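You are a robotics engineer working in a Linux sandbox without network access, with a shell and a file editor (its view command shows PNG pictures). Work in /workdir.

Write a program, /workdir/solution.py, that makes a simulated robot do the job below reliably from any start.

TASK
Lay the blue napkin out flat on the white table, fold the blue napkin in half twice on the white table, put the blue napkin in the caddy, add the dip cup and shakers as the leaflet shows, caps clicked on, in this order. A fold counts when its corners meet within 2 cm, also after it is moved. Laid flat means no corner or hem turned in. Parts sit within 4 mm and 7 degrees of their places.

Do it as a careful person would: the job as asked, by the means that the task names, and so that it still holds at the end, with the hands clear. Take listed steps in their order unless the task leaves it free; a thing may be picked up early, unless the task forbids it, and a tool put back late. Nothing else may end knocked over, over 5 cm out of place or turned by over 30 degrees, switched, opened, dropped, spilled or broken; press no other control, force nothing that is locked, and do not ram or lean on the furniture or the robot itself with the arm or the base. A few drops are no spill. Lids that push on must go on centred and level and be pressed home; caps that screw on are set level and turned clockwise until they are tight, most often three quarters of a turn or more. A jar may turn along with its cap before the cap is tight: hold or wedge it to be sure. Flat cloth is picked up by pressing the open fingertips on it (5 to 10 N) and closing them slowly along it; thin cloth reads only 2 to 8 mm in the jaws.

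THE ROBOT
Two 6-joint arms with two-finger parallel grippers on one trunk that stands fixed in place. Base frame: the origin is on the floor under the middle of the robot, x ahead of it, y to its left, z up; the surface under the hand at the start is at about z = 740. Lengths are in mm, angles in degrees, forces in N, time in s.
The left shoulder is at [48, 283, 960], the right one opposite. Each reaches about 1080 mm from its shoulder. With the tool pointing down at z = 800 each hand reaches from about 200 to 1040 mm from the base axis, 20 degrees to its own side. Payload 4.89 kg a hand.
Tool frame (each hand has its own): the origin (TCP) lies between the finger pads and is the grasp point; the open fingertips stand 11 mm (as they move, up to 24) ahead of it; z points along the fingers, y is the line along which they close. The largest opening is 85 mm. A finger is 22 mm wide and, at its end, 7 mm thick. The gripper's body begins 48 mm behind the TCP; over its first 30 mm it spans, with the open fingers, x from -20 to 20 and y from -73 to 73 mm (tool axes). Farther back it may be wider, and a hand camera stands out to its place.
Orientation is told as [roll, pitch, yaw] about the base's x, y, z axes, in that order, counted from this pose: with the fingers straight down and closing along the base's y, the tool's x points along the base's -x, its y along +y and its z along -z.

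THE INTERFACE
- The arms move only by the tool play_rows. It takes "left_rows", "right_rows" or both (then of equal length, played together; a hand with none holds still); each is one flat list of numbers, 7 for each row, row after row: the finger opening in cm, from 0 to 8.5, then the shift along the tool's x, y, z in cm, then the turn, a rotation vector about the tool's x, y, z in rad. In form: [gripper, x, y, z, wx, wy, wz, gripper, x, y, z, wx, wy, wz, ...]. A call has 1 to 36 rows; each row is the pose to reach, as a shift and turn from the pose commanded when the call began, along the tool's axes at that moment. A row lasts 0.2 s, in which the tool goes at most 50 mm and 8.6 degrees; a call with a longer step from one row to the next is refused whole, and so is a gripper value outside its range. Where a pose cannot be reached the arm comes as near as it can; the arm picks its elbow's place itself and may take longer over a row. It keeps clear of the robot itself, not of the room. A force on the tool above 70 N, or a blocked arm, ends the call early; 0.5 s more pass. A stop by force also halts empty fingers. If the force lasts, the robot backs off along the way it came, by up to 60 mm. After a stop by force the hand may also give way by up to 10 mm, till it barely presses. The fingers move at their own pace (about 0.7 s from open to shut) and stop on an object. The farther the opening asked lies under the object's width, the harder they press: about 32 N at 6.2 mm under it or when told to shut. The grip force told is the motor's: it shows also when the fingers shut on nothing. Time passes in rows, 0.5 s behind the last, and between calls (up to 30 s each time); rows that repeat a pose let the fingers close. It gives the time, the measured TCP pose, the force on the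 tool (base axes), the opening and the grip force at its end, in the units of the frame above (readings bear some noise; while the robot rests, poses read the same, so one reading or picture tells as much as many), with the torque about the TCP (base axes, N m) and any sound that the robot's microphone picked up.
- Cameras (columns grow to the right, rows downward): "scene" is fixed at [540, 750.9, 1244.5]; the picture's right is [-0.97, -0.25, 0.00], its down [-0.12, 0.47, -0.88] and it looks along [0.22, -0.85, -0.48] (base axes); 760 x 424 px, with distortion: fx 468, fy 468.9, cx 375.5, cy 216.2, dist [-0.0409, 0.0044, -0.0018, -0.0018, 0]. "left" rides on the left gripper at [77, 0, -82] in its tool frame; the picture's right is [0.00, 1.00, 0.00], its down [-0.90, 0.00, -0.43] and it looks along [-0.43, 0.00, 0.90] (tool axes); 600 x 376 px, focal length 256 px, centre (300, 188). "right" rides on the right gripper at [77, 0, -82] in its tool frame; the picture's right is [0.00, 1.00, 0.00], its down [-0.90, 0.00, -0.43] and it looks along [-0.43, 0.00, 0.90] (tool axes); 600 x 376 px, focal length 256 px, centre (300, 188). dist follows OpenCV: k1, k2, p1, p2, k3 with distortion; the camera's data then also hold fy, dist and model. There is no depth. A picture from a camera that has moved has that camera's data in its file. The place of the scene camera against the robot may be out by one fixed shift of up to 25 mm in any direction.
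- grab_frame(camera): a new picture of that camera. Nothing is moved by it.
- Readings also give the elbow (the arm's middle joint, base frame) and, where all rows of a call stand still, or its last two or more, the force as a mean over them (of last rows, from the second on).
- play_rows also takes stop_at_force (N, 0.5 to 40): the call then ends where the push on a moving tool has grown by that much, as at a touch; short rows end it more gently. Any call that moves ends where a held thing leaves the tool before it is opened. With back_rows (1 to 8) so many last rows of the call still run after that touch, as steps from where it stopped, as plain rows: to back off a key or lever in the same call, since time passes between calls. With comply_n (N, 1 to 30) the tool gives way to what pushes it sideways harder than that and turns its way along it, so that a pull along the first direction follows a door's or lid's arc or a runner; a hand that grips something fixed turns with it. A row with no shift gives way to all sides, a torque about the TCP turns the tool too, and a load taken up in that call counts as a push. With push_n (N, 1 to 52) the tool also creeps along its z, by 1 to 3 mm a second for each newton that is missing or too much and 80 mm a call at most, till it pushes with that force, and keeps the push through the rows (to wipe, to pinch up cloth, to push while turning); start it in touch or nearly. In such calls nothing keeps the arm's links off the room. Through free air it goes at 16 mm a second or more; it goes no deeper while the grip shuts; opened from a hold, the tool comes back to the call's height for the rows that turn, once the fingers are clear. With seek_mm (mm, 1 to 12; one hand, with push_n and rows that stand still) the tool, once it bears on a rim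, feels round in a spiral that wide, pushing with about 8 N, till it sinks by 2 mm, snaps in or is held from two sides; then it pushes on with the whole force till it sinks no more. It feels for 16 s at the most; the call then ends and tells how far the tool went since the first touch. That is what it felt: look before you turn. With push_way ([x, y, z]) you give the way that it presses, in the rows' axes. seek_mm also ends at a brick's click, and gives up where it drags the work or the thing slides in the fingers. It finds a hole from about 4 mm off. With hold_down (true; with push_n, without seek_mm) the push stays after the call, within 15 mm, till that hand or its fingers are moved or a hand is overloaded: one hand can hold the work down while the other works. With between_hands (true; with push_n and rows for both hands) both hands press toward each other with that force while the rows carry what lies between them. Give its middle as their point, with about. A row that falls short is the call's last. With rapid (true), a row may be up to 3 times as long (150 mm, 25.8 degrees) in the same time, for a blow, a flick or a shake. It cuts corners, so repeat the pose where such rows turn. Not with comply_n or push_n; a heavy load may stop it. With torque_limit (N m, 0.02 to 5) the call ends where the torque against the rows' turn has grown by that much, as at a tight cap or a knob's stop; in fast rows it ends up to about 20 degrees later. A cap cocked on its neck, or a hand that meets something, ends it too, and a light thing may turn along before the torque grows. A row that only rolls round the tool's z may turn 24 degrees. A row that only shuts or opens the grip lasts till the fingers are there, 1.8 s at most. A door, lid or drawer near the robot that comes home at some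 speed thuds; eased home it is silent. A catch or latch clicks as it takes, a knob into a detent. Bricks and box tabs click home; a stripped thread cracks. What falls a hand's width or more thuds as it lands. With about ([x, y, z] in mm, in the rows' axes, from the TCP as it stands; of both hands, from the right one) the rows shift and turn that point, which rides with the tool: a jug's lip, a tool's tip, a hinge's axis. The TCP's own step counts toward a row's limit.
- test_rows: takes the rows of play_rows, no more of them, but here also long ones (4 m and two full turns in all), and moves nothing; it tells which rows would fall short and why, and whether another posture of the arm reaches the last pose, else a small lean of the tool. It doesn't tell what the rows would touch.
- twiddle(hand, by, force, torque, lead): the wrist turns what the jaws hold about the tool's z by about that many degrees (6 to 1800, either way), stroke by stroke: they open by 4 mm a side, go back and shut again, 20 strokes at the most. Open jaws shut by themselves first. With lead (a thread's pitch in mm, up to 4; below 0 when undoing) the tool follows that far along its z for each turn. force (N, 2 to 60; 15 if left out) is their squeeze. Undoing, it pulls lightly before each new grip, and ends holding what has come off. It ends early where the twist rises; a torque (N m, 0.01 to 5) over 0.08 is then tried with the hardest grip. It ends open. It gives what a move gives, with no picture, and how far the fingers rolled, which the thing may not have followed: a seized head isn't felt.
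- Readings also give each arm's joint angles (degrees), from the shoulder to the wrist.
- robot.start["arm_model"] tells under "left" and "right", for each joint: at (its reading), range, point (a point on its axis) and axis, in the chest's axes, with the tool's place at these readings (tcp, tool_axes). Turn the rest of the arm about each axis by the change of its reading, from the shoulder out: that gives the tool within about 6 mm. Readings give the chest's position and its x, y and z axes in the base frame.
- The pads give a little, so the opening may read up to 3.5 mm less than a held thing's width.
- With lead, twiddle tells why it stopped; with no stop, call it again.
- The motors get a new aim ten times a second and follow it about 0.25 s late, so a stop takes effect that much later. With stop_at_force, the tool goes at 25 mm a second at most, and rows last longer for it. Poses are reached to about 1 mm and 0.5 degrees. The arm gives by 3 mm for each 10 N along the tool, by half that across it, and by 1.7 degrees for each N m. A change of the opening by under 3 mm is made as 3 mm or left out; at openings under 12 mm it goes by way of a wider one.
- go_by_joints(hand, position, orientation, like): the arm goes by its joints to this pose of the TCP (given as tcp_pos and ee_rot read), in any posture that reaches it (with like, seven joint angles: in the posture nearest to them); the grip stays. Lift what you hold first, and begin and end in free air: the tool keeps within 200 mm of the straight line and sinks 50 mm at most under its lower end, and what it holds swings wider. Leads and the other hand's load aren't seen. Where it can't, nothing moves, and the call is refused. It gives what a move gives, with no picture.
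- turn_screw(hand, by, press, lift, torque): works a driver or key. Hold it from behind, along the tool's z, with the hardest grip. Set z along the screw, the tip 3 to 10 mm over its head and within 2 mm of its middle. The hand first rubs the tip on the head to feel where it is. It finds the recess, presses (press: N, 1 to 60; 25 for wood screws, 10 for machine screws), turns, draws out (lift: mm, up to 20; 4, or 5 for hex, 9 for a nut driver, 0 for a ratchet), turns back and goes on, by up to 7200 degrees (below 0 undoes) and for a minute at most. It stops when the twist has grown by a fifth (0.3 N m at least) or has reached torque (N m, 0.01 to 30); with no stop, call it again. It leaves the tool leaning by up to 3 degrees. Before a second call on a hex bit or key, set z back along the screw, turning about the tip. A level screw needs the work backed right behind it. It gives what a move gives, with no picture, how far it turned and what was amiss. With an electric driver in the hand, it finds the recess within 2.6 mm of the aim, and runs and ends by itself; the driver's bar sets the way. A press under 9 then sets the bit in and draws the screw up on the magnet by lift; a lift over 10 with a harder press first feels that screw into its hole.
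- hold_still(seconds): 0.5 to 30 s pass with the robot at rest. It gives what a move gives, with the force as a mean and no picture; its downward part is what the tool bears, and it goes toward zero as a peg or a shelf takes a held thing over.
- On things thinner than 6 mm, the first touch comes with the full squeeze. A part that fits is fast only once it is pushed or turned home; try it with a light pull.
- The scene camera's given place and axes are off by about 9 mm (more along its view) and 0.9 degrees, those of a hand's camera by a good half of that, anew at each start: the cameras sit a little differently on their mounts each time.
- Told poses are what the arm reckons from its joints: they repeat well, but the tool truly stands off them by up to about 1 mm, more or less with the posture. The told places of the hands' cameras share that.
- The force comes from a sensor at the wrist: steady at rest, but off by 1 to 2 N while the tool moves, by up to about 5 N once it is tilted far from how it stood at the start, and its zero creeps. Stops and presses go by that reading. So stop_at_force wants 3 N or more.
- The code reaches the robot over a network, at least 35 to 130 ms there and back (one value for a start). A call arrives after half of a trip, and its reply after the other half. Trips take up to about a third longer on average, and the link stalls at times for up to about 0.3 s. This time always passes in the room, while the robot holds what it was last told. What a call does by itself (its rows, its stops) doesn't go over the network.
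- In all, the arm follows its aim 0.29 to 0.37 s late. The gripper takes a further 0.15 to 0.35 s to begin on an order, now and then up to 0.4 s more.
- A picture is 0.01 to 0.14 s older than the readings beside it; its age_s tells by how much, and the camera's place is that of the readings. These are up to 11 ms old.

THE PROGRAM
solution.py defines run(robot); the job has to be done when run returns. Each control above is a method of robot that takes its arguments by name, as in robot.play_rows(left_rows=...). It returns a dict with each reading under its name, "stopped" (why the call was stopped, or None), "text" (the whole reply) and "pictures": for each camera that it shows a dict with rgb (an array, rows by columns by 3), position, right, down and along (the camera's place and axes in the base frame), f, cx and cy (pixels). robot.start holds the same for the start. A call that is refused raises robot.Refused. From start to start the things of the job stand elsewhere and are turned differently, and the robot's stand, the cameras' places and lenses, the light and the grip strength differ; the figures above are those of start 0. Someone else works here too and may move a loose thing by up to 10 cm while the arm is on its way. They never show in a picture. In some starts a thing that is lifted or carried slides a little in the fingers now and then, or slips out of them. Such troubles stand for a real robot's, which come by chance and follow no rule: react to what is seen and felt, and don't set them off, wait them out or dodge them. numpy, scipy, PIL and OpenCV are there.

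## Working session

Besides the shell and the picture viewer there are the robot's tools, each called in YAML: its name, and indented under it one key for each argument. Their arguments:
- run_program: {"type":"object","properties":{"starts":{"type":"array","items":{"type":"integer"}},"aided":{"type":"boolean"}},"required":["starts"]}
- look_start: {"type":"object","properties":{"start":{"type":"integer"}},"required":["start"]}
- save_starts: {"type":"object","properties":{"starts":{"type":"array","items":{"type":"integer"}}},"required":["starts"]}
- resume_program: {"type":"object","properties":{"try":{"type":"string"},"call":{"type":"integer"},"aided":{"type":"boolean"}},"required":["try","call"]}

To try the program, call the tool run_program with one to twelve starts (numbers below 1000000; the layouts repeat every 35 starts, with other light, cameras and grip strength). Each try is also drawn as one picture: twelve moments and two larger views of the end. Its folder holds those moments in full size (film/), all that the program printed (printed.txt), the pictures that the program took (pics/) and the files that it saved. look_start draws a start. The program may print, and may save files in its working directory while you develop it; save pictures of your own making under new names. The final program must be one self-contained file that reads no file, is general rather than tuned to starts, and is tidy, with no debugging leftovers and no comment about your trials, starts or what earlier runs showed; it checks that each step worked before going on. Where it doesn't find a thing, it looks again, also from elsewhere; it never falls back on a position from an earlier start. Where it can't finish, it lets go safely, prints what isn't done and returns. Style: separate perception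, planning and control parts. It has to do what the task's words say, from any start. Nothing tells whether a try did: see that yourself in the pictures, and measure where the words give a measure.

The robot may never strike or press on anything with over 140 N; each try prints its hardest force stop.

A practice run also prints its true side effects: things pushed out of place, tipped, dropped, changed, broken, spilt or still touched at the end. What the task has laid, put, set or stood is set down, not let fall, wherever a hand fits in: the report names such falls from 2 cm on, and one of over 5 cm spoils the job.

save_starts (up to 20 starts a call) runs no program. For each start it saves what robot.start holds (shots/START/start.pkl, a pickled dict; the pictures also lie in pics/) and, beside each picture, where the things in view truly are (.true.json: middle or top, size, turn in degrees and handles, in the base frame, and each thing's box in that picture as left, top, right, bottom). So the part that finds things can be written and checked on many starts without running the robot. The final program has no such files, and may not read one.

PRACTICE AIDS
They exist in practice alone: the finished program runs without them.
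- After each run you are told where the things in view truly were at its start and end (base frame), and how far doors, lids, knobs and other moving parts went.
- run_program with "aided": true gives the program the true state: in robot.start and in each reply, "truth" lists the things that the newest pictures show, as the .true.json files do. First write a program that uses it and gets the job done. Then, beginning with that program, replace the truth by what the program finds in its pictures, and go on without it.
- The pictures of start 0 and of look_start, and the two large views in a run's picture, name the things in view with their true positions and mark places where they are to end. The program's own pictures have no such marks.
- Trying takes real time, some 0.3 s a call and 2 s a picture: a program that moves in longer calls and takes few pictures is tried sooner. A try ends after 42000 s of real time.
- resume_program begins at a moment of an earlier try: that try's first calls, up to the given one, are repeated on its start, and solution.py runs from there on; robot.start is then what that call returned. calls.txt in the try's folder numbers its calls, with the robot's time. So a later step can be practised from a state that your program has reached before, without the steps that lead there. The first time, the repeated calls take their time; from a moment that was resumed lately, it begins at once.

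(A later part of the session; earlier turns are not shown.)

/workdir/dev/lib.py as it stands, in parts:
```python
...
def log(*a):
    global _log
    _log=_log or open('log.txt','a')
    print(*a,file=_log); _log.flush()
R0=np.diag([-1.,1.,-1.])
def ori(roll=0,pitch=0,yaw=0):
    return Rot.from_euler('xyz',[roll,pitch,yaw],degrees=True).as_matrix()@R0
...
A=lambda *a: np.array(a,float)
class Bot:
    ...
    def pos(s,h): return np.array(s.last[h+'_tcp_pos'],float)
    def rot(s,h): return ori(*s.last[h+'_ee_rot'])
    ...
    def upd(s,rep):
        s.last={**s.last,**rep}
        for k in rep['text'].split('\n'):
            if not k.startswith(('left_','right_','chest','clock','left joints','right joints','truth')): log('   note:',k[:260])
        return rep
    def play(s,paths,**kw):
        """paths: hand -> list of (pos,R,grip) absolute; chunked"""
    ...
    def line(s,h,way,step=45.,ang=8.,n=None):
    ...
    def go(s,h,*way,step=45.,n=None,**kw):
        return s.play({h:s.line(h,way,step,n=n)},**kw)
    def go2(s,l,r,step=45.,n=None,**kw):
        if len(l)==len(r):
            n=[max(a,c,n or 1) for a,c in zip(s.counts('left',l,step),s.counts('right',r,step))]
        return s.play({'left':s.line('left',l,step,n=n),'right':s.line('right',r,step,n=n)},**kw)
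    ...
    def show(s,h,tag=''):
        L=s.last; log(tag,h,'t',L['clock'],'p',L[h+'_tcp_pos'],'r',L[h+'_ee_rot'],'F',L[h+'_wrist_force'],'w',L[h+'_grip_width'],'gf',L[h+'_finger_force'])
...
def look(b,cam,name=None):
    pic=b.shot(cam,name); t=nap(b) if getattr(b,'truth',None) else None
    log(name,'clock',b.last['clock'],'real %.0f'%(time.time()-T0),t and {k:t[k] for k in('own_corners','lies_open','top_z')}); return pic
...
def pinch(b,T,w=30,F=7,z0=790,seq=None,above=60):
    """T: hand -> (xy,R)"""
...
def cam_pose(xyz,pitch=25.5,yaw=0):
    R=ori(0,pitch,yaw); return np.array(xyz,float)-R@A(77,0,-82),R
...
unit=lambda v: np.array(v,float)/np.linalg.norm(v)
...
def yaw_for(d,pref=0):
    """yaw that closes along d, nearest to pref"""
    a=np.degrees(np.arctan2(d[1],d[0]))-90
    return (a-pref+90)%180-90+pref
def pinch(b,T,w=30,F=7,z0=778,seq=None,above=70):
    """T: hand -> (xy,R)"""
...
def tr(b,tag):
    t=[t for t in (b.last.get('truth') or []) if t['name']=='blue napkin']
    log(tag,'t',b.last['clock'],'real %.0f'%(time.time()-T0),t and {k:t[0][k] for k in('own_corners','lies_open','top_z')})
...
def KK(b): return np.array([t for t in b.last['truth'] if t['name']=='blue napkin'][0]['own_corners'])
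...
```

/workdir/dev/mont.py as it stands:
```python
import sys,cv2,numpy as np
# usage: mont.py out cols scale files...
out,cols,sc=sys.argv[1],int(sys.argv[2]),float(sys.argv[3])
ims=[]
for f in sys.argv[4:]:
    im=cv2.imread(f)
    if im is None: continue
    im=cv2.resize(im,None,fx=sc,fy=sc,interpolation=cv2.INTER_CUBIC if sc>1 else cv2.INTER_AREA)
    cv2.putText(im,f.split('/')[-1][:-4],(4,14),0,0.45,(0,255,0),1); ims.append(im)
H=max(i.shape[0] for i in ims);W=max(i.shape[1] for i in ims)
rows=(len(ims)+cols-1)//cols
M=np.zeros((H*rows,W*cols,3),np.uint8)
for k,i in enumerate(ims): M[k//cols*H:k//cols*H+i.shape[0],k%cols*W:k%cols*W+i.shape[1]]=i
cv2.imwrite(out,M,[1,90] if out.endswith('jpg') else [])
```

resume_program:
  try: "012_start18"
  call: 48
  aided: true

```text
start 18: the program ran to its end; ended at 156 s after 19 calls; force stops 0; side effects: none; picture: runs/015_start18/film.png
truly, at the start (base frame, mm): blue napkin middle [830.0, 210.0, 758.0], its own corners [[736.0, 257.0, 741.0], [730.0, 156.0, 755.0], [926.0, 158.0, 741.0], [888.0, 310.0, 741.0]], 26% lying open; white table top [820.0, -55.0, 740.0], turned 0.0 degrees; caddy top [657.0, -365.0, 745.0], turned -90.0 degrees; salt shaker middle [596.0, 304.0, 775.0], turned -73.0 degrees; pepper shaker middle [801.0, 415.0, 775.0], turned -66.0 degrees; dip cup middle [635.0, 212.0, 762.0], turned 173.0 degrees; shaker cap middle [754.0, 309.0, 748.0], turned 83.0 degrees; shaker cap middle [677.0, 330.0, 748.0], turned 11.0 degrees; caddy middle [689.0, -365.0, 754.0], turned -90.0 degrees; caddy leaflet middle [1001.0, -205.0, 873.0], turned -84.0 degrees
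truly, at the end (base frame, mm): blue napkin middle [739.0, -2.0, 743.0], its own corners [[639.0, -142.0, 748.0], [664.0, 156.0, 746.0], [683.0, 154.0, 741.0], [653.0, -150.0, 741.0]], 49% lying open; white table top [820.0, -55.0, 740.0], turned 0.0 degrees; caddy top [657.0, -365.0, 745.0], turned -90.0 degrees; salt shaker middle [596.0, 304.0, 775.0], turned -73.0 degrees; pepper shaker middle [801.0, 415.0, 775.0], turned -66.0 degrees; dip cup middle [610.0, 415.0, 762.0], turned 173.0 degrees; shaker cap middle [754.0, 309.0, 748.0], turned 83.0 degrees; shaker cap middle [677.0, 330.0, 748.0], turned 11.0 degrees; caddy middle [689.0, -365.0, 754.0], turned -90.0 degrees; caddy leaflet middle [1001.0, -205.0, 873.0], turned -84.0 degrees
```

```bash
cd /workdir; R=$(ls -d runs/*|tail -1); cut -c1-240 $R/log.txt|grep -v '^[a-z]_'; python3 dev/mont.py dev/a.jpg 3 0.85 $R/{a_1,b_1,c_1,a_2,b_2,c_2}.png
```

```text
start t 117.1 real 3 {'own_corners': [[658.0, -178.0, 744.0], [683.0, 154.0, 741.0], [687.0, 158.0, 741.0], [663.0, -174.0, 741.0]], 'lies_open': 0.5, 'top_z': 753.0}
[ 0.00502951  0.06957492 -0.99756405] [0.07210101 0.99739734]
pinched in 3.1 right t 122.6 p [683.5, -144.9, 765.3] r [3.9, -0.1, -4.4] F [-0.7, -2.9, 9.5] w 2.5 gf 28.9
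a pinched t 122.6 real 30 {'own_corners': [[662.0, -143.0, 743.0], [681.0, 151.0, 741.0], [685.0, 155.0, 741.0], [668.0, -143.0, 745.0]], 'lies_open': 0.48, 'top_z': 757.0}
lifted t 123.6 real 40 {'own_corners': [[660.0, -142.0, 778.0], [681.0, 151.0, 741.0], [685.0, 155.0, 741.0], [666.0, -142.0, 780.0]], 'lies_open': 0.48, 'top_z': 791.0}
 right t 123.6 p [682.4, -144.8, 800.3] r [3.9, 0.1, -4.4] F [-0.4, 0.3, -0.2] w 2.5 gf 28.1
released t 126.5 real 54 {'own_corners': [[658.0, -163.0, 747.0], [681.0, 151.0, 741.0], [685.0, 155.0, 741.0], [659.0, -160.0, 744.0]], 'lies_open': 0.49, 'top_z': 758.0}
pinched in 9.7 left t 141.2 p [684.8, -2.9, 765.3] r [0.0, -0.7, -4.7] F [0.7, 1.5, 19.5] w 2.2 gf 13.5
b pinched t 141.2 real 144 {'own_corners': [[645.0, -152.0, 747.0], [668.0, 133.0, 741.0], [680.0, 150.0, 741.0], [654.0, -159.0, 742.0]], 'lies_open': 0.49, 'top_z': 755.0}
lifted t 142.2 real 152 {'own_corners': [[640.0, -151.0, 748.0], [661.0, 126.0, 741.0], [681.0, 150.0, 741.0], [654.0, -160.0, 742.0]], 'lies_open': 0.49, 'top_z': 784.0}
 left t 142.2 p [683.2, -2.1, 794.5] r [0.0, -0.4, -4.7] F [0.0, 0.3, -0.2] w 2.2 gf 13.4
released t 145.0 real 164 {'own_corners': [[640.0, -151.0, 749.0], [661.0, 127.0, 741.0], [682.0, 151.0, 741.0], [654.0, -159.0, 742.0]], 'lies_open': 0.49, 'top_z': 766.0}
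pinched in 5.0 left t 152.3 p [700.6, 139.0, 765.4] r [-0.1, -0.3, -4.3] F [0.3, 0.3, 21.1] w 2.5 gf 28.9
c pinched t 152.3 real 209 {'own_corners': [[639.0, -145.0, 748.0], [666.0, 144.0, 747.0], [684.0, 141.0, 741.0], [653.0, -154.0, 741.0]], 'lies_open': 0.48, 'top_z': 760.0}
lifted t 153.2 real 218 {'own_corners': [[639.0, -142.0, 748.0], [664.0, 148.0, 780.0], [681.0, 142.0, 771.0], [653.0, -150.0, 741.0]], 'lies_open': 0.48, 'top_z': 788.0}
 left t 153.2 p [698.2, 139.8, 795.9] r [0.0, 0.0, -4.3] F [-0.4, 0.0, 0.2] w 2.5 gf 29.0
released t 156.1 real 232 {'own_corners': [[639.0, -142.0, 748.0], [664.0, 156.0, 746.0], [683.0, 154.0, 741.0], [653.0, -150.0, 741.0]], 'lies_open': 0.49, 'top_z': 758.0}
```

View /workdir/dev/a.jpg

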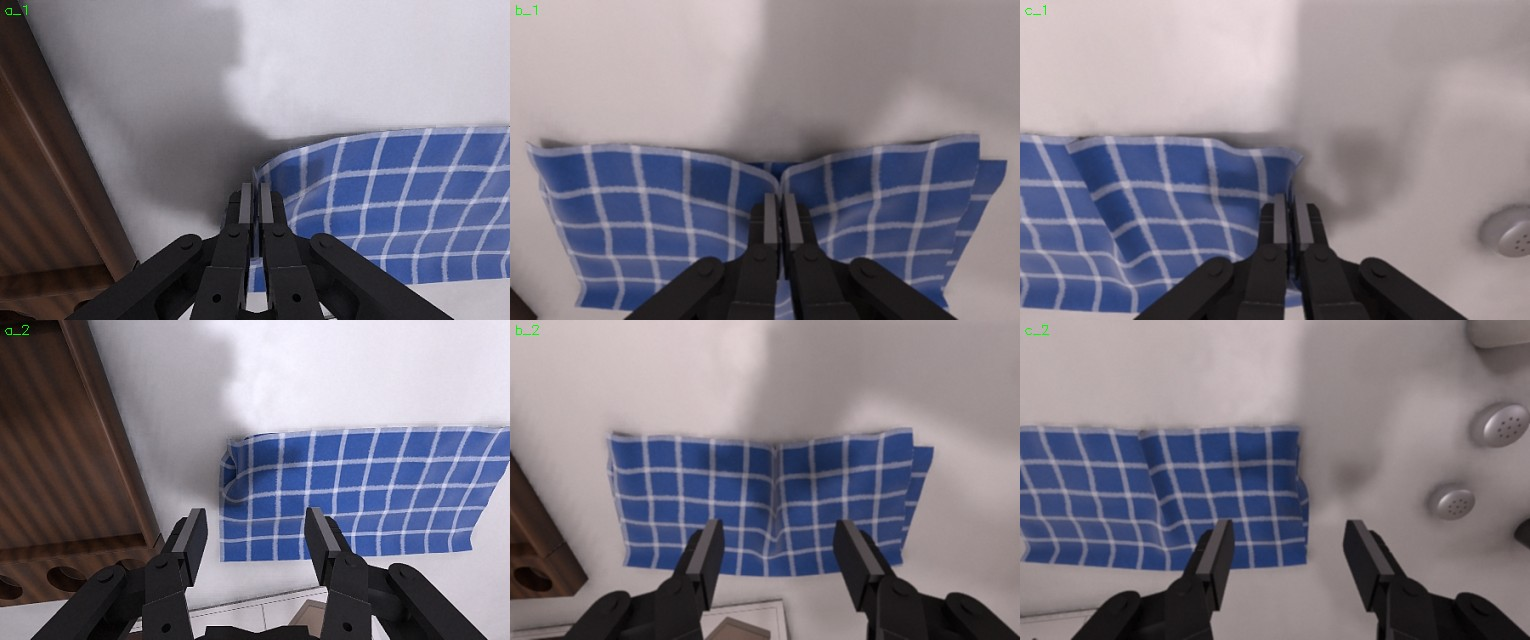

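```bash
cd /workdir; cat > dev/f6.py <<'EOF'
def test(b,T):
    a={}
    for h,way in T.items():
        p0,Rr=b.pos(h),b.rot(h); rows=[]
        for q,R,g in way: rows+=[g/10,*(Rr.T@(A(*q)-p0)/10),*Rot.from_matrix(Rr.T@R).as_rotvec()]
        a[h+'_rows']=[float(x) for x in rows]
    try: t=b.r.test_rows(**a)['text']
    except Exception as e: t='EXC '+str(e)
    return t.replace('\n',' | ')[:230]
@safe
def run(robot):
    b=Bot(robot)
    log(robot.start['arm_model']['left'] if 'arm_model' in robot.start else '')
    b.go2([((640,200,900),ori(0,0,-90),44)],[((640,-200,900),ori(0,0,90),44)])
    log('sep y')
    for y,x in((0,680),(-465,574),(-365,574),(-265,574),(-465,740)):
      for sep in(170,150,130):
        for ln in (0,10,20):
            t=test(b,{'left':[((x,y+150,800),ori(-ln,0,0)@R0.T@ori(0,0,-90),44),((x,y+sep/2,770),ori(-ln,0,0)@R0.T@ori(0,0,-90),44)],'right':[((x,y-150,800),ori(ln,0,0)@R0.T@ori(0,0,90),44),((x,y-sep/2,770),ori(ln,0,0)@R0.T@ori(0,0,90),44)]})
            log(x,y,sep,ln,t)
    log('sep x')
    for y in(-100,50):
      for far in('left','right'):
        for ln in(0,10,20):
            near='left' if far=='right' else 'right'; sg=1 if far=='left' else -1
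            Rf=ori(0,ln,0)@R0.T@ori(0,0,-179*sg); Rn=ori(0,-ln,0)
            t=test(b,{far:[((715,y+150*sg,800),Rf,44),((715,y,770),Rf,44)],near:[((560,y-150*sg,800),Rn,44),((560,y,770),Rn,44)]})
            log(y,far,ln,t)
EOF
cat dev/lib.py dev/f6.py > solution.py
```

```text
(no output)
```

resume_program:
  try: "010_start18"
  call: 37
  aided: true

```text
start 18: the program ran to its end; ended at 100 s after 58 calls; force stops 0; side effects: none; picture: runs/016_start18/film.png
truly, at the start (base frame, mm): blue napkin middle [830.0, 210.0, 758.0], its own corners [[736.0, 257.0, 741.0], [730.0, 156.0, 755.0], [926.0, 158.0, 741.0], [888.0, 310.0, 741.0]], 26% lying open; white table top [820.0, -55.0, 740.0], turned 0.0 degrees; caddy top [657.0, -365.0, 745.0], turned -90.0 degrees; salt shaker middle [596.0, 304.0, 775.0], turned -73.0 degrees; pepper shaker middle [801.0, 415.0, 775.0], turned -66.0 degrees; dip cup middle [635.0, 212.0, 762.0], turned 173.0 degrees; shaker cap middle [754.0, 309.0, 748.0], turned 83.0 degrees; shaker cap middle [677.0, 330.0, 748.0], turned 11.0 degrees; caddy middle [689.0, -365.0, 754.0], turned -90.0 degrees; caddy leaflet middle [1001.0, -205.0, 873.0], turned -84.0 degrees
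truly, at the end (base frame, mm): blue napkin middle [705.0, -15.0, 741.0], its own corners [[530.0, -171.0, 745.0], [550.0, 157.0, 741.0], [864.0, 143.0, 754.0], [850.0, -181.0, 759.0]], 98% lying open; white table top [820.0, -55.0, 740.0], turned 0.0 degrees; caddy top [657.0, -365.0, 745.0], turned -90.0 degrees; salt shaker middle [596.0, 304.0, 775.0], turned -73.0 degrees; pepper shaker middle [801.0, 415.0, 775.0], turned -66.0 degrees; dip cup middle [610.0, 415.0, 762.0], turned 173.0 degrees; shaker cap middle [754.0, 309.0, 748.0], turned 83.0 degrees; shaker cap middle [677.0, 330.0, 748.0], turned 11.0 degrees; caddy middle [689.0, -365.0, 754.0], turned -90.0 degrees; caddy leaflet middle [1001.0, -205.0, 873.0], turned -84.0 degrees
```

```bash
cd /workdir; R=$(ls -d runs/*|tail -1); head -1 $R/log.txt | cut -c1-1500; tail -n +2 $R/log.txt | cut -c1-150
```

```text
{'at': [-3.86, 9.78, 0.0, 93.17, 102.96, 89.99, -3.87], 'range': [[-170.0, 170.0], [-95.0, 112.0], [0.0, 0.0], [2.0, 164.0], [-66.0, 273.0], [-170.0, 170.0], [-175.0, 175.0]], 'point': [[60.0, 420.0, 0.0], [69.3, 282.3, 0.0], [69.3, 282.3, 0.0], [132.5, 417.9, 418.8], [513.6, 443.6, 331.0], [522.2, 316.9, 331.0], [622.0, 323.6, 231.0]], 'axis': [[0.0, 0.0, -1.0], [-0.0674, 0.9977, 0.0], [0.0, 0.0, 0.0], [-0.0674, 0.9977, 0.0], [0.0674, -0.9977, 0.0], [0.9977, 0.0674, 0.0003], [-0.0003, 0.0002, 1.0]], 'slides': [False, False, False, False, False, False, False], 'tcp': [622.0, 323.6, 89.0], 'tool_axes': [[-1.0, 0.0001, -0.0003], [0.0001, 1.0, -0.0002], [0.0003, -0.0002, -1.0]]}
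sep y
680 0 170 0 every row is in reach
680 0 170 10 every row is in reach
680 0 170 20 every row is in reach
680 0 150 0 every row is in reach
680 0 150 10 every row is in reach
680 0 150 20 every row is in reach
680 0 130 0 every row is in reach
680 0 130 10 every row is in reach
680 0 130 20 every row is in reach
574 -465 170 0 left hand would fall short: row 2 (row 2: joint 3 at its end (1 is at the shoulder); short by 34.0 mm and 0.0 degrees; no clear posture
574 -465 170 10 every row is in reach
574 -465 170 20 every row is in reach
574 -465 150 0 left hand would fall short: row 2 (row 2: joint 3 at its end (1 is at the shoulder); short by 42.0 mm and 0.0 degrees; no clear posture
574 -465 150 10 every row is in reach
574 -465 150 20 every row is in reach
574 -465 130 0 left hand would fall short: row 2 (row 2: joint 3 at its end (1 is at the shoulder); short by 54.0 mm and 0.0 degrees; no clear posture
574 -465 130 10 left hand would fall short: row 2 (row 2: joint 3 at its end (1 is at the shoulder); short by 8.0 mm and 0.0 degrees; no clear posture
574 -465 130 20 every row is in reach
574 -365 170 0 every row is in reach
574 -365 170 10 every row is in reach
574 -365 170 20 every row is in reach
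574 -365 150 0 every row is in reach
574 -365 150 10 every row is in reach
574 -365 150 20 every row is in reach
574 -365 130 0 every row is in reach
574 -365 130 10 every row is in reach
574 -365 130 20 every row is in reach
574 -265 170 0 every row is in reach
574 -265 170 10 every row is in reach
574 -265 170 20 every row is in reach
574 -265 150 0 every row is in reach
574 -265 150 10 every row is in reach
574 -265 150 20 every row is in reach
574 -265 130 0 every row is in reach
574 -265 130 10 every row is in reach
574 -265 130 20 every row is in reach
740 -465 170 0 left hand would fall short: row 1, 2 (row 1: joint 3 at its end (1 is at the shoulder); short by 96.0 mm and 0.0 degrees; no clear post
740 -465 170 10 left hand would fall short: row 1, 2 (row 1: joint 3 at its end (1 is at the shoulder); short by 62.0 mm and 1.0 degrees; no clear pos
740 -465 170 20 left hand would fall short: row 1, 2 (row 1: joint 3 at its end (1 is at the shoulder); short by 25.0 mm and 1.0 degrees; no clear pos
740 -465 150 0 left hand would fall short: row 1, 2 (row 1: joint 3 at its end (1 is at the shoulder); short by 96.0 mm and 0.0 degrees; no clear post
740 -465 150 10 left hand would fall short: row 1, 2 (row 1: joint 3 at its end (1 is at the shoulder); short by 62.0 mm and 1.0 degrees; no clear pos
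740 -465 150 20 left hand would fall short: row 1, 2 (row 1: joint 3 at its end (1 is at the shoulder); short by 25.0 mm and 1.0 degrees; no clear pos
740 -465 130 0 left hand would fall short: row 1, 2 (row 1: joint 3 at its end (1 is at the shoulder); short by 96.0 mm and 0.0 degrees; no clear post
740 -465 130 10 left hand would fall short: row 1, 2 (row 1: joint 3 at its end (1 is at the shoulder); short by 62.0 mm and 1.0 degrees; no clear pos
740 -465 130 20 left hand would fall short: row 1, 2 (row 1: joint 3 at its end (1 is at the shoulder); short by 25.0 mm and 1.0 degrees; no clear pos
sep x
-100 left 0 left hand would fall short: row 2 (row 2: the arm would meet the other arm; short by 5.0 mm and 0.0 degrees; another posture of the arm re
-100 left 10 every row is in reach
-100 left 20 every row is in reach
-100 right 0 left hand would fall short: row 2 (row 2: the arm would meet the other arm; short by 24.0 mm and 0.0 degrees; another posture of the arm 
-100 right 10 every row is in reach
-100 right 20 every row is in reach
50 left 0 left hand would fall short: row 2 (row 2: the arm would meet the other arm; short by 11.0 mm and 0.0 degrees; another posture of the arm rea
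50 left 10 every row is in reach
50 left 20 every row is in reach
50 right 0 every row is in reach
50 right 10 every row is in reach
50 right 20 every row is in reach
```

```bash
cd /workdir; cat > dev/f7.py <<'EOF'
def midfold(b,P,R,d,end,tag,w=40,L=167):
    """P: hand->xy, lay toward d, end: shift of the crease"""
    pinch(b,{h:(P[h],R[h]) for h in P},w=w,nclose=6); tr(b,tag+' pinched')
    for h in P: look(b,h,tag+'1'+h[0])
    way=[(0,0,800),(0,0,945),(1,-200,945),(1,-165,900),(1,-80,810),(1,-30,785),(1,0,772)]
    W={h:[((*(P[h]+k*end+d*s),z),R[h]) for k,s,z in way] for h in P}
    b.go2(W['left'][:3],W['right'][:3],step=30); tr(b,'hang')
    b.go2(W['left'][3:],W['right'][3:],step=30); tr(b,'laid')
    pl,pr=b.pos('left'),b.pos('right')
    b.go2([(None,None,40)]*2+[(pl+A(0,0,100),None,85)],[(None,None,40)]*2+[(pr+A(0,0,100),None,85)]); tr(b,'up')
    for h in P: look(b,h,tag+'2'+h[0])
@safe
def run(robot):
    b=Bot(robot); b.truth=robot.start['truth']; tr(b,'start')
    K=KK(b)[:,:2]; nr,nl,fl,fr=K
    u=unit(nl-nr); n=A(u[1],-u[0]); R=ori(0,0,yaw_for(u,0))
    b.go2([((560,200,900),ori())],[((800,-200,900),ori())])
    P={'left':nr+u*161+n*12,'right':fr+u*158-n*12}
    midfold(b,P,{'left':R,'right':R},u,u*40-n*10,'a')
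    K=KK(b)[:,:2]; n=unit(K[2]-K[1]); u=A(-n[1],n[0]); m=(K[1]+K[2])/2
    log('protrusion',(K[0]-K[1])@u,(K[3]-K[2])@u)
    b.go2([((m[0],m[1]+250,880),ori(0,0,-90))],[((m[0],m[1]-50,880),ori(0,0,90))])
    P={'left':m+u*158,'right':m+u*4}
    midfold(b,P,{'left':ori(0,0,yaw_for(n,-90)),'right':ori(0,0,yaw_for(n,90))},n,n*60,'b')
    K=KK(b); log('spread',max(np.linalg.norm(a-c) for a in K for c in K))
    b.go2([((600,300,950),ori(),85)],[cam_pose((m[0]-60,m[1]+80,950),15)+(85,)]); look(b,'right','c')
EOF
cat dev/lib.py dev/f7.py > solution.py
```

```text
(no output)
```

resume_program:
  try: "010_start18"
  call: 37
  aided: true

```text
start 18: the program ran to its end; ended at 135 s after 22 calls; force stops 0; side effects: none; picture: runs/017_start18/film.png
truly, at the start (base frame, mm): blue napkin middle [830.0, 210.0, 758.0], its own corners [[736.0, 257.0, 741.0], [730.0, 156.0, 755.0], [926.0, 158.0, 741.0], [888.0, 310.0, 741.0]], 26% lying open; white table top [820.0, -55.0, 740.0], turned 0.0 degrees; caddy top [657.0, -365.0, 745.0], turned -90.0 degrees; salt shaker middle [596.0, 304.0, 775.0], turned -73.0 degrees; pepper shaker middle [801.0, 415.0, 775.0], turned -66.0 degrees; dip cup middle [635.0, 212.0, 762.0], turned 173.0 degrees; shaker cap middle [754.0, 309.0, 748.0], turned 83.0 degrees; shaker cap middle [677.0, 330.0, 748.0], turned 11.0 degrees; caddy middle [689.0, -365.0, 754.0], turned -90.0 degrees; caddy leaflet middle [1001.0, -205.0, 873.0], turned -84.0 degrees
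truly, at the end (base frame, mm): blue napkin middle [676.0, -26.0, 746.0], its own corners [[597.0, -120.0, 741.0], [562.0, -18.0, 741.0], [627.0, -47.0, 741.0], [621.0, -102.0, 740.0]], 29% lying open; white table top [820.0, -55.0, 740.0], turned 0.0 degrees; salt shaker middle [596.0, 304.0, 775.0], turned -73.0 degrees; pepper shaker middle [801.0, 415.0, 775.0], turned -66.0 degrees; dip cup middle [610.0, 415.0, 762.0], turned 173.0 degrees; shaker cap middle [754.0, 309.0, 748.0], turned 83.0 degrees; shaker cap middle [677.0, 330.0, 748.0], turned 11.0 degrees; caddy middle [689.0, -365.0, 754.0], turned -90.0 degrees; caddy leaflet middle [1001.0, -205.0, 873.0], turned -84.0 degrees
```

```bash
cd /workdir; R=$(ls -d runs/*|tail -1); cut -c1-240 $R/log.txt|grep -v '^[a-z][12][lr] '; python3 dev/mont.py dev/a.jpg 3 0.85 $R/{a1l,a1r,a2l,a2r,b1l,b1r,b2l,b2r,c}.png
```

```text
start t 89.2 real 3 {'own_corners': [[530.0, -171.0, 745.0], [550.0, 157.0, 741.0], [864.0, 143.0, 754.0], [850.0, -181.0, 759.0]], 'lies_open': 0.98, 'top_z': 759.0}
pinched in 9.2 left t 103.9 p [552.6, -11.2, 765.1] r [-0.1, -0.2, -3.4] F [-0.9, 1.4, 7.0] w 2.2 gf 28.9
pinched in 9.2 right t 103.9 p [848.7, -22.2, 765.4] r [0.2, -0.2, -3.5] F [-0.7, 0.8, 8.4] w 2.2 gf 29.3
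a pinched t 103.9 real 49 {'own_corners': [[531.0, -158.0, 744.0], [548.0, 141.0, 741.0], [867.0, 127.0, 754.0], [855.0, -164.0, 760.0]], 'lies_open': 0.89, 'top_z': 760.0}
hang t 108.4 real 81 {'own_corners': [[516.0, -175.0, 766.0], [520.0, -165.0, 765.0], [836.0, -157.0, 765.0], [838.0, -193.0, 769.0]], 'lies_open': 0.08, 'top_z': 931.0}
laid t 111.3 real 101 {'own_corners': [[523.0, -123.0, 746.0], [527.0, -121.0, 744.0], [859.0, -131.0, 741.0], [850.0, -129.0, 759.0]], 'lies_open': 0.49, 'top_z': 761.0}
up t 113.7 real 108 {'own_corners': [[523.0, -123.0, 746.0], [527.0, -121.0, 744.0], [859.0, -132.0, 741.0], [850.0, -129.0, 758.0]], 'lies_open': 0.5, 'top_z': 758.0}
protrusion -2.131360575321437 2.700325474665719
pinched in 3.7 left t 122.7 p [698.2, 30.6, 765.3] r [0.2, -0.2, -91.7] F [-1.2, 1.0, 6.4] w 2.5 gf 28.9
pinched in 3.7 right t 122.7 p [693.3, -121.5, 765.8] r [0.3, 0.2, 88.0] F [-1.3, -0.7, 8.3] w 2.2 gf 29.2
b pinched t 122.7 real 147 {'own_corners': [[541.0, -122.0, 748.0], [538.0, -116.0, 745.0], [851.0, -128.0, 741.0], [835.0, -128.0, 758.0]], 'lies_open': 0.47, 'top_z': 760.0}
hang t 126.2 real 176 {'own_corners': [[517.0, -118.0, 767.0], [540.0, -21.0, 741.0], [595.0, -58.0, 741.0], [564.0, -115.0, 770.0]], 'lies_open': 0.1, 'top_z': 930.0}
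laid t 129.1 real 201 {'own_corners': [[598.0, -120.0, 742.0], [563.0, -19.0, 741.0], [627.0, -47.0, 741.0], [621.0, -102.0, 740.0]], 'lies_open': 0.28, 'top_z': 774.0}
up t 131.5 real 210 {'own_corners': [[597.0, -120.0, 741.0], [562.0, -18.0, 741.0], [627.0, -47.0, 741.0], [621.0, -102.0, 740.0]], 'lies_open': 0.29, 'top_z': 772.0}
spread 107.83784122468327
c clock 134.9 real 214 {'own_corners': [[597.0, -120.0, 741.0], [562.0, -18.0, 741.0], [627.0, -47.0, 741.0], [621.0, -102.0, 740.0]], 'lies_open': 0.29, 'top_z': 772.0}
```

View /workdir/dev/a.jpg

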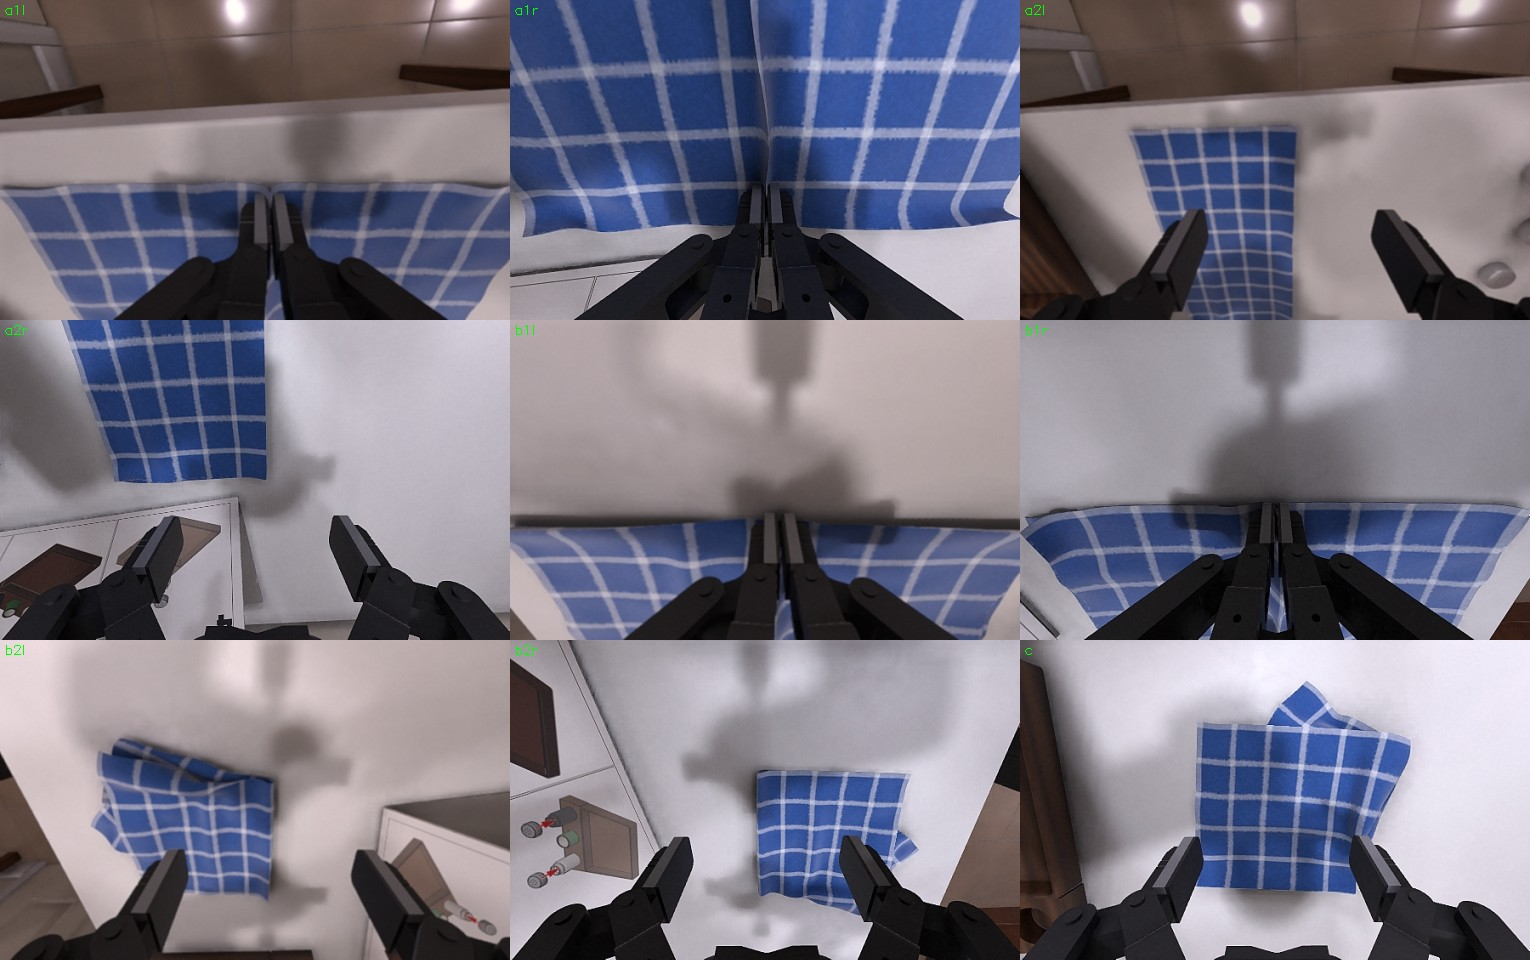

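```bash
cd /workdir; cat > dev/f8.py <<'EOF'
def wipe(b,h,p,q,R,F,g=0):
    b.go(h,((*p,830),R,g),((*p,772),R,g))
    rows=[]; d=R.T@A(*(q-p),0)/10; n=max(1,int(np.linalg.norm(q-p)/8))
    for i in range(4): rows+=[g/10,0.002*(i%2),0,0,0,0,0]
    for i in range(1,n+1): rows+=[g/10,*(d*i/n),0,0,0]
    b.upd(b.r.play_rows(**{h+'_rows':[float(x) for x in rows]},push_n=F)); b.show(h); tr(b,'pressed')
    b.go(h,(b.pos(h)+A(0,0,60),)); tr(b,'up')
@safe
def run(robot):
    b=Bot(robot); b.truth=robot.start['truth']; tr(b,'start')
    K=KK(b)[:,:2]; nr,nl,fl,fr=K
    u=unit(nl-nr); n=A(u[1],-u[0]); R=ori(0,0,yaw_for(n,90))
    b.go2([((560,300,900),ori())],[((780,-160,830),R,85)]); look(b,'right','a0')
    wipe(b,'right',fr+u*10-n*40,fr+u*10+n*0,R,5); b.go('right',((780,-160,830),R,85)); look(b,'right','a1')
    R=ori(0,0,yaw_for(n,-90))
    b.go2([((800,130,830),R,85)],[((600,-300,900),ori())]); look(b,'left','b0')
    wipe(b,'left',fl-u*8-n*12,fl-u*8-n*12,R,15); b.go('left',((800,130,830),R,85)); look(b,'left','b1')
EOF
cat dev/lib.py dev/f8.py > solution.py
```

```text
(no output)
```

resume_program:
  try: "010_start18"
  call: 37
  aided: true

```text
start 18: the program ran to its end; ended at 112 s after 14 calls; force stops 0; side effects: none; picture: runs/018_start18/film.png
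truly, at the start (base frame, mm): blue napkin middle [830.0, 210.0, 758.0], its own corners [[736.0, 257.0, 741.0], [730.0, 156.0, 755.0], [926.0, 158.0, 741.0], [888.0, 310.0, 741.0]], 26% lying open; white table top [820.0, -55.0, 740.0], turned 0.0 degrees; caddy top [657.0, -365.0, 745.0], turned -90.0 degrees; salt shaker middle [596.0, 304.0, 775.0], turned -73.0 degrees; pepper shaker middle [801.0, 415.0, 775.0], turned -66.0 degrees; dip cup middle [635.0, 212.0, 762.0], turned 173.0 degrees; shaker cap middle [754.0, 309.0, 748.0], turned 83.0 degrees; shaker cap middle [677.0, 330.0, 748.0], turned 11.0 degrees; caddy middle [689.0, -365.0, 754.0], turned -90.0 degrees; caddy leaflet middle [1001.0, -205.0, 873.0], turned -84.0 degrees
truly, at the end (base frame, mm): blue napkin middle [719.0, -23.0, 741.0], its own corners [[555.0, -192.0, 745.0], [554.0, 140.0, 741.0], [866.0, 147.0, 754.0], [878.0, -178.0, 760.0]], 98% lying open; white table top [820.0, -55.0, 740.0], turned 0.0 degrees; caddy top [657.0, -365.0, 745.0], turned -90.0 degrees; salt shaker middle [596.0, 304.0, 775.0], turned -73.0 degrees; pepper shaker middle [801.0, 415.0, 775.0], turned -66.0 degrees; dip cup middle [610.0, 415.0, 762.0], turned 173.0 degrees; shaker cap middle [754.0, 309.0, 748.0], turned 83.0 degrees; shaker cap middle [677.0, 330.0, 748.0], turned 11.0 degrees; caddy middle [689.0, -365.0, 754.0], turned -90.0 degrees; caddy leaflet middle [1001.0, -205.0, 873.0], turned -84.0 degrees
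```

```bash
cd /workdir; R=$(ls -d runs/*|tail -1); cut -c1-240 $R/log.txt|grep -v '^[a-z][012] '; python3 dev/mont.py dev/a.jpg 2 1 $R/{a0,a1,b0,b1}.png
```

```text
start t 89.2 real 3 {'own_corners': [[530.0, -171.0, 745.0], [550.0, 157.0, 741.0], [864.0, 143.0, 754.0], [850.0, -181.0, 759.0]], 'lies_open': 0.98, 'top_z': 759.0}
 right t 98.6 p [851.1, -169.9, 765.3] r [0.1, 0.2, 86.8] F [-2.6, -0.1, 7.3] w 0.0 gf 21.7
pressed t 98.6 real 20 {'own_corners': [[555.0, -192.0, 744.0], [554.0, 140.0, 741.0], [865.0, 146.0, 754.0], [880.0, -180.0, 760.0]], 'lies_open': 0.98, 'top_z': 760.0}
up t 99.8 real 24 {'own_corners': [[555.0, -192.0, 744.0], [554.0, 140.0, 741.0], [865.0, 146.0, 754.0], [878.0, -178.0, 760.0]], 'lies_open': 0.98, 'top_z': 760.0}
 left t 108.7 p [852.7, 135.6, 764.7] r [0.3, 0.2, -93.6] F [-0.6, 1.7, 15.2] w 0.0 gf 20.1
pressed t 108.7 real 47 {'own_corners': [[555.0, -192.0, 745.0], [554.0, 140.0, 741.0], [859.0, 146.0, 741.0], [878.0, -178.0, 760.0]], 'lies_open': 0.98, 'top_z': 760.0}
up t 109.9 real 53 {'own_corners': [[555.0, -192.0, 745.0], [554.0, 140.0, 741.0], [866.0, 146.0, 754.0], [878.0, -178.0, 760.0]], 'lies_open': 0.98, 'top_z': 760.0}
```

View /workdir/dev/a.jpg

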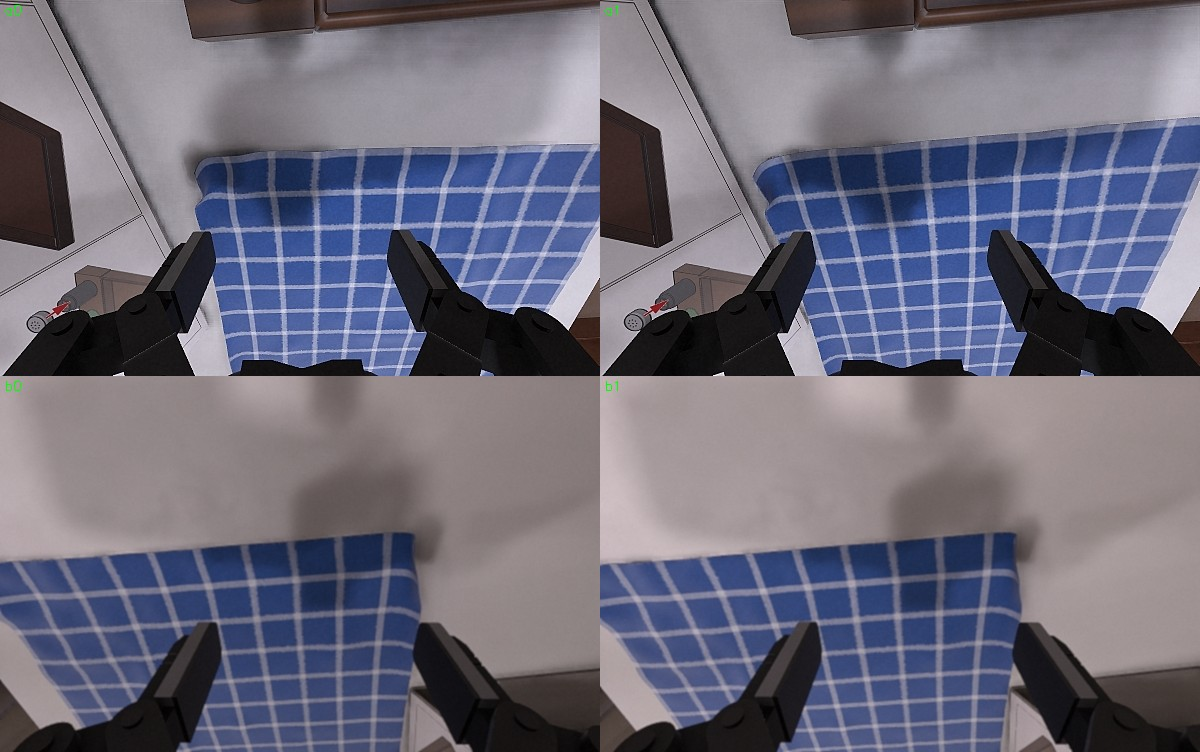

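```bash
cd /workdir; cat >> dev/lib.py <<'EOF'
def spinch(b,T,w=40,F=7,z0=772,above=60,nclose=6,nwait=4):
    """T: hand -> (xy,R,slide vector)"""
    b.play({h:b.line(h,[((*xy,z0+above),R,w),((*xy,z0+10),R),((*xy,z0),R)]) for h,(xy,R,s) in T.items()})
    a={}
    for h,(xy,R,s) in T.items():
        rows=[]; d=R.T@A(*s,0)/10
        seq=[(w,0)]*nwait+[(w,i/4) for i in(1,2,3,4,4,4)]+[(w*(1-i/nclose),1) for i in range(1,nclose+1)]+[(0,1)]*2
        for i,(g,k) in enumerate(seq): rows+=[g/10,d[0]*k+0.002*(i%2),d[1]*k,0,0,0,0]
        a[h+'_rows']=[float(x) for x in rows]
    t0=b.last['clock']
    b.upd(b.r.play_rows(**a,push_n=F))
    for h in T: b.grip[h]=0; b.show(h,'pinched in %.1f'%(b.last['clock']-t0))
EOF
cat > dev/f9.py <<'EOF'
def frame(b):
    K=KK(b)[:,:2]; kr=K[0]; kl=K[1]
    u=unit(kl-kr); n=A(u[1],-u[0]); return kr,kl,u,n
def trial(b,h,tag):
    tr(b,tag+' pinched'); look(b,h,tag+'_0')
    p=b.pos(h); b.go(h,(p+A(0,0,40),)); tr(b,'lifted'); b.show(h); look(b,h,tag+'_1')
    b.go(h,(p+A(0,0,4),),(None,None,50),(None,None,50),(p+A(0,0,100),)); tr(b,'released'); look(b,h,tag+'_2')
@safe
def run(robot):
    b=Bot(robot); b.truth=robot.start['truth']; tr(b,'start')
    kr,kl,u,n=frame(b); R=ori(0,0,yaw_for(u,0))
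    spinch(b,{'right':((kl+kr)/2-n*4,R,n*14)}); trial(b,'right','a')
EOF
cat dev/lib.py dev/f9.py > solution.py
```

```text
(no output)
```

resume_program:
  try: "012_start18"
  call: 48
  aided: true

```text
start 18: the program ran to its end; ended at 133 s after 7 calls; force stops 0; side effects: none; picture: runs/019_start18/film.png
truly, at the start (base frame, mm): blue napkin middle [830.0, 210.0, 758.0], its own corners [[736.0, 257.0, 741.0], [730.0, 156.0, 755.0], [926.0, 158.0, 741.0], [888.0, 310.0, 741.0]], 26% lying open; white table top [820.0, -55.0, 740.0], turned 0.0 degrees; caddy top [657.0, -365.0, 745.0], turned -90.0 degrees; salt shaker middle [596.0, 304.0, 775.0], turned -73.0 degrees; pepper shaker middle [801.0, 415.0, 775.0], turned -66.0 degrees; dip cup middle [635.0, 212.0, 762.0], turned 173.0 degrees; shaker cap middle [754.0, 309.0, 748.0], turned 83.0 degrees; shaker cap middle [677.0, 330.0, 748.0], turned 11.0 degrees; caddy middle [689.0, -365.0, 754.0], turned -90.0 degrees; caddy leaflet middle [1001.0, -205.0, 873.0], turned -84.0 degrees
truly, at the end (base frame, mm): blue napkin middle [751.0, -18.0, 743.0], its own corners [[650.0, -153.0, 746.0], [673.0, 128.0, 741.0], [676.0, 134.0, 741.0], [656.0, -154.0, 741.0]], 48% lying open; white table top [820.0, -55.0, 740.0], turned 0.0 degrees; salt shaker middle [596.0, 304.0, 775.0], turned -73.0 degrees; pepper shaker middle [801.0, 415.0, 775.0], turned -66.0 degrees; dip cup middle [610.0, 415.0, 762.0], turned 173.0 degrees; shaker cap middle [754.0, 309.0, 748.0], turned 83.0 degrees; shaker cap middle [677.0, 330.0, 748.0], turned 11.0 degrees; caddy leaflet middle [1001.0, -205.0, 873.0], turned -84.0 degrees; caddy middle [689.0, -365.0, 754.0], turned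 -90.0 degrees
```

```bash
cd /workdir; R=$(ls -d runs/*|tail -1); cut -c1-240 $R/log.txt|grep -v '^[a-z]_[012] '; python3 dev/mont.py dev/a.jpg 3 0.85 $R/{a_0,a_1,a_2}.png
```

```text
start t 117.1 real 3 {'own_corners': [[658.0, -178.0, 744.0], [683.0, 154.0, 741.0], [687.0, 158.0, 741.0], [663.0, -174.0, 741.0]], 'lies_open': 0.5, 'top_z': 753.0}
pinched in 9.5 right t 128.6 p [681.2, -12.6, 765.7] r [0.0, -0.2, -4.3] F [-1.0, 1.3, 8.3] w 4.3 gf 3.6
a pinched t 128.6 real 68 {'own_corners': [[655.0, -160.0, 744.0], [678.0, 135.0, 741.0], [682.0, 141.0, 741.0], [661.0, -161.0, 741.0]], 'lies_open': 0.48, 'top_z': 759.0}
lifted t 130.3 real 80 {'own_corners': [[648.0, -151.0, 745.0], [670.0, 125.0, 741.0], [673.0, 131.0, 741.0], [654.0, -152.0, 741.0]], 'lies_open': 0.46, 'top_z': 791.0}
 right t 130.3 p [680.7, -12.8, 802.4] r [-0.2, 0.1, -4.3] F [-0.2, -0.4, -0.2] w 2.5 gf 29.7
released t 133.2 real 90 {'own_corners': [[650.0, -153.0, 746.0], [673.0, 128.0, 741.0], [676.0, 134.0, 741.0], [656.0, -154.0, 741.0]], 'lies_open': 0.48, 'top_z': 766.0}
```

View /workdir/dev/a.jpg

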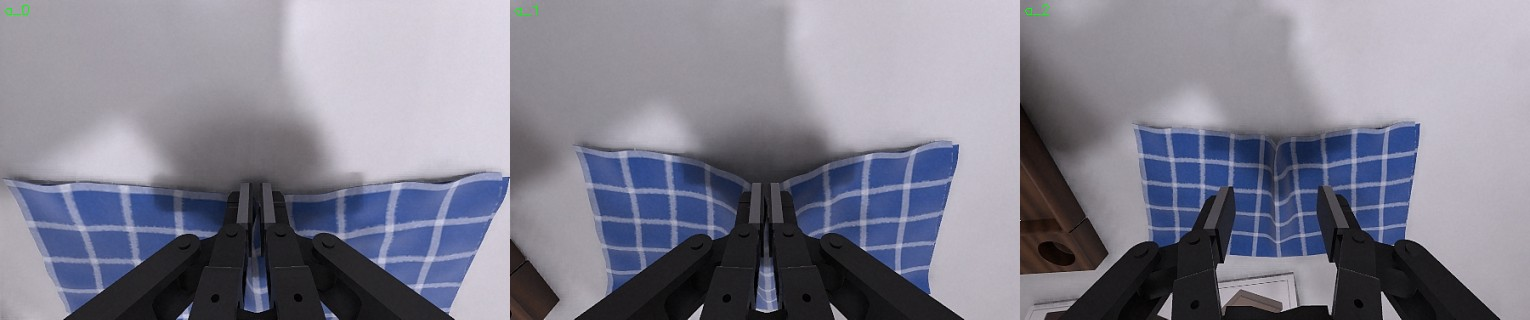

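```bash
cd /workdir; grep -n "" runs/017_start18/calls.txt | sed -n 38,50p; cat > dev/f10.py <<'EOF'
def layfold(b,P,R,d,end,tag):
    way=[(0,0,800),(0,0,945),(1,-200,945),(1,-165,900),(1,-80,810),(1,-30,785),(1,0,772)]
    W={h:[((*(P[h]+k*end+d*s),z),R[h]) for k,s,z in way] for h in P}
    b.go2(W['left'][:1],W['right'][:1],step=30); 
    for h in P: look(b,h,tag+'1'+h[0])
    b.go2(W['left'][1:3],W['right'][1:3],step=30); tr(b,'hang')
    b.go2(W['left'][3:],W['right'][3:],step=30); tr(b,'laid')
    pl,pr=b.pos('left'),b.pos('right')
    b.go2([(None,None,40)]*2+[(pl+A(0,0,100),None,85)],[(None,None,40)]*2+[(pr+A(0,0,100),None,85)]); tr(b,'up')
    for h in P: look(b,h,tag+'2'+h[0])
def spread(b):
    K=KK(b); log('spread',max(np.linalg.norm(a-c) for a in K for c in K))
@safe
def run(robot):
    b=Bot(robot); b.truth=robot.start['truth']; tr(b,'start')
    K=KK(b)[:,:2]; n=unit(K[2]-K[1]); u=A(-n[1],n[0]); m=(K[1]+K[2])/2
    b.go2([((m[0],m[1]+250,880),ori(0,0,-90))],[((m[0],m[1]-50,880),ori(0,0,90))])
    R={'left':ori(0,0,yaw_for(n,-90)),'right':ori(0,0,yaw_for(n,90))}
    spinch(b,{'left':(m+u*156,R['left'],u*0),'right':(m-u*4,R['right'],u*14)}); tr(b,'pinched')
    P={h:b.pos(h)[:2] for h in R}
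    layfold(b,P,R,n,n*60,'b'); spread(b)
    b.go2([((600,300,950),ori(),85)],[cam_pose((m[0]-60,m[1]+80,950),15)+(85,)]); look(b,'right','c')
EOF
cat dev/lib.py dev/f10.py > solution.py
```

```text
38:38 92.4 s play_rows
39:39 94.7 s play_rows
40:40 103.9 s play_rows
41:41 104.0 s grab_frame
42:42 104.1 s grab_frame
43:43 108.4 s play_rows
44:44 111.3 s play_rows
45:45 113.7 s play_rows
46:46 113.8 s grab_frame
47:47 113.9 s grab_frame
48:48 117.0 s play_rows
49:49 119.0 s play_rows
50:50 122.7 s play_rows
```

resume_program:
  try: "017_start18"
  call: 45
  aided: true

```text
start 18: the program ran to its end; ended at 143 s after 13 calls; force stops 0; side effects: none; picture: runs/020_start18/film.png
truly, at the start (base frame, mm): blue napkin middle [830.0, 210.0, 758.0], its own corners [[736.0, 257.0, 741.0], [730.0, 156.0, 755.0], [926.0, 158.0, 741.0], [888.0, 310.0, 741.0]], 26% lying open; white table top [820.0, -55.0, 740.0], turned 0.0 degrees; caddy top [657.0, -365.0, 745.0], turned -90.0 degrees; salt shaker middle [596.0, 304.0, 775.0], turned -73.0 degrees; pepper shaker middle [801.0, 415.0, 775.0], turned -66.0 degrees; dip cup middle [635.0, 212.0, 762.0], turned 173.0 degrees; shaker cap middle [754.0, 309.0, 748.0], turned 83.0 degrees; shaker cap middle [677.0, 330.0, 748.0], turned 11.0 degrees; caddy middle [689.0, -365.0, 754.0], turned -90.0 degrees; caddy leaflet middle [1001.0, -205.0, 873.0], turned -84.0 degrees
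truly, at the end (base frame, mm): blue napkin middle [686.0, -43.0, 744.0], its own corners [[600.0, -119.0, 747.0], [603.0, -116.0, 744.0], [609.0, -122.0, 744.0], [642.0, -111.0, 741.0]], 26% lying open; white table top [820.0, -55.0, 740.0], turned 0.0 degrees; salt shaker middle [596.0, 304.0, 775.0], turned -73.0 degrees; pepper shaker middle [801.0, 415.0, 775.0], turned -66.0 degrees; dip cup middle [610.0, 415.0, 762.0], turned 173.0 degrees; shaker cap middle [754.0, 309.0, 748.0], turned 83.0 degrees; shaker cap middle [677.0, 330.0, 748.0], turned 11.0 degrees; caddy middle [689.0, -365.0, 754.0], turned -90.0 degrees; caddy leaflet middle [1001.0, -205.0, 873.0], turned -84.0 degrees
```

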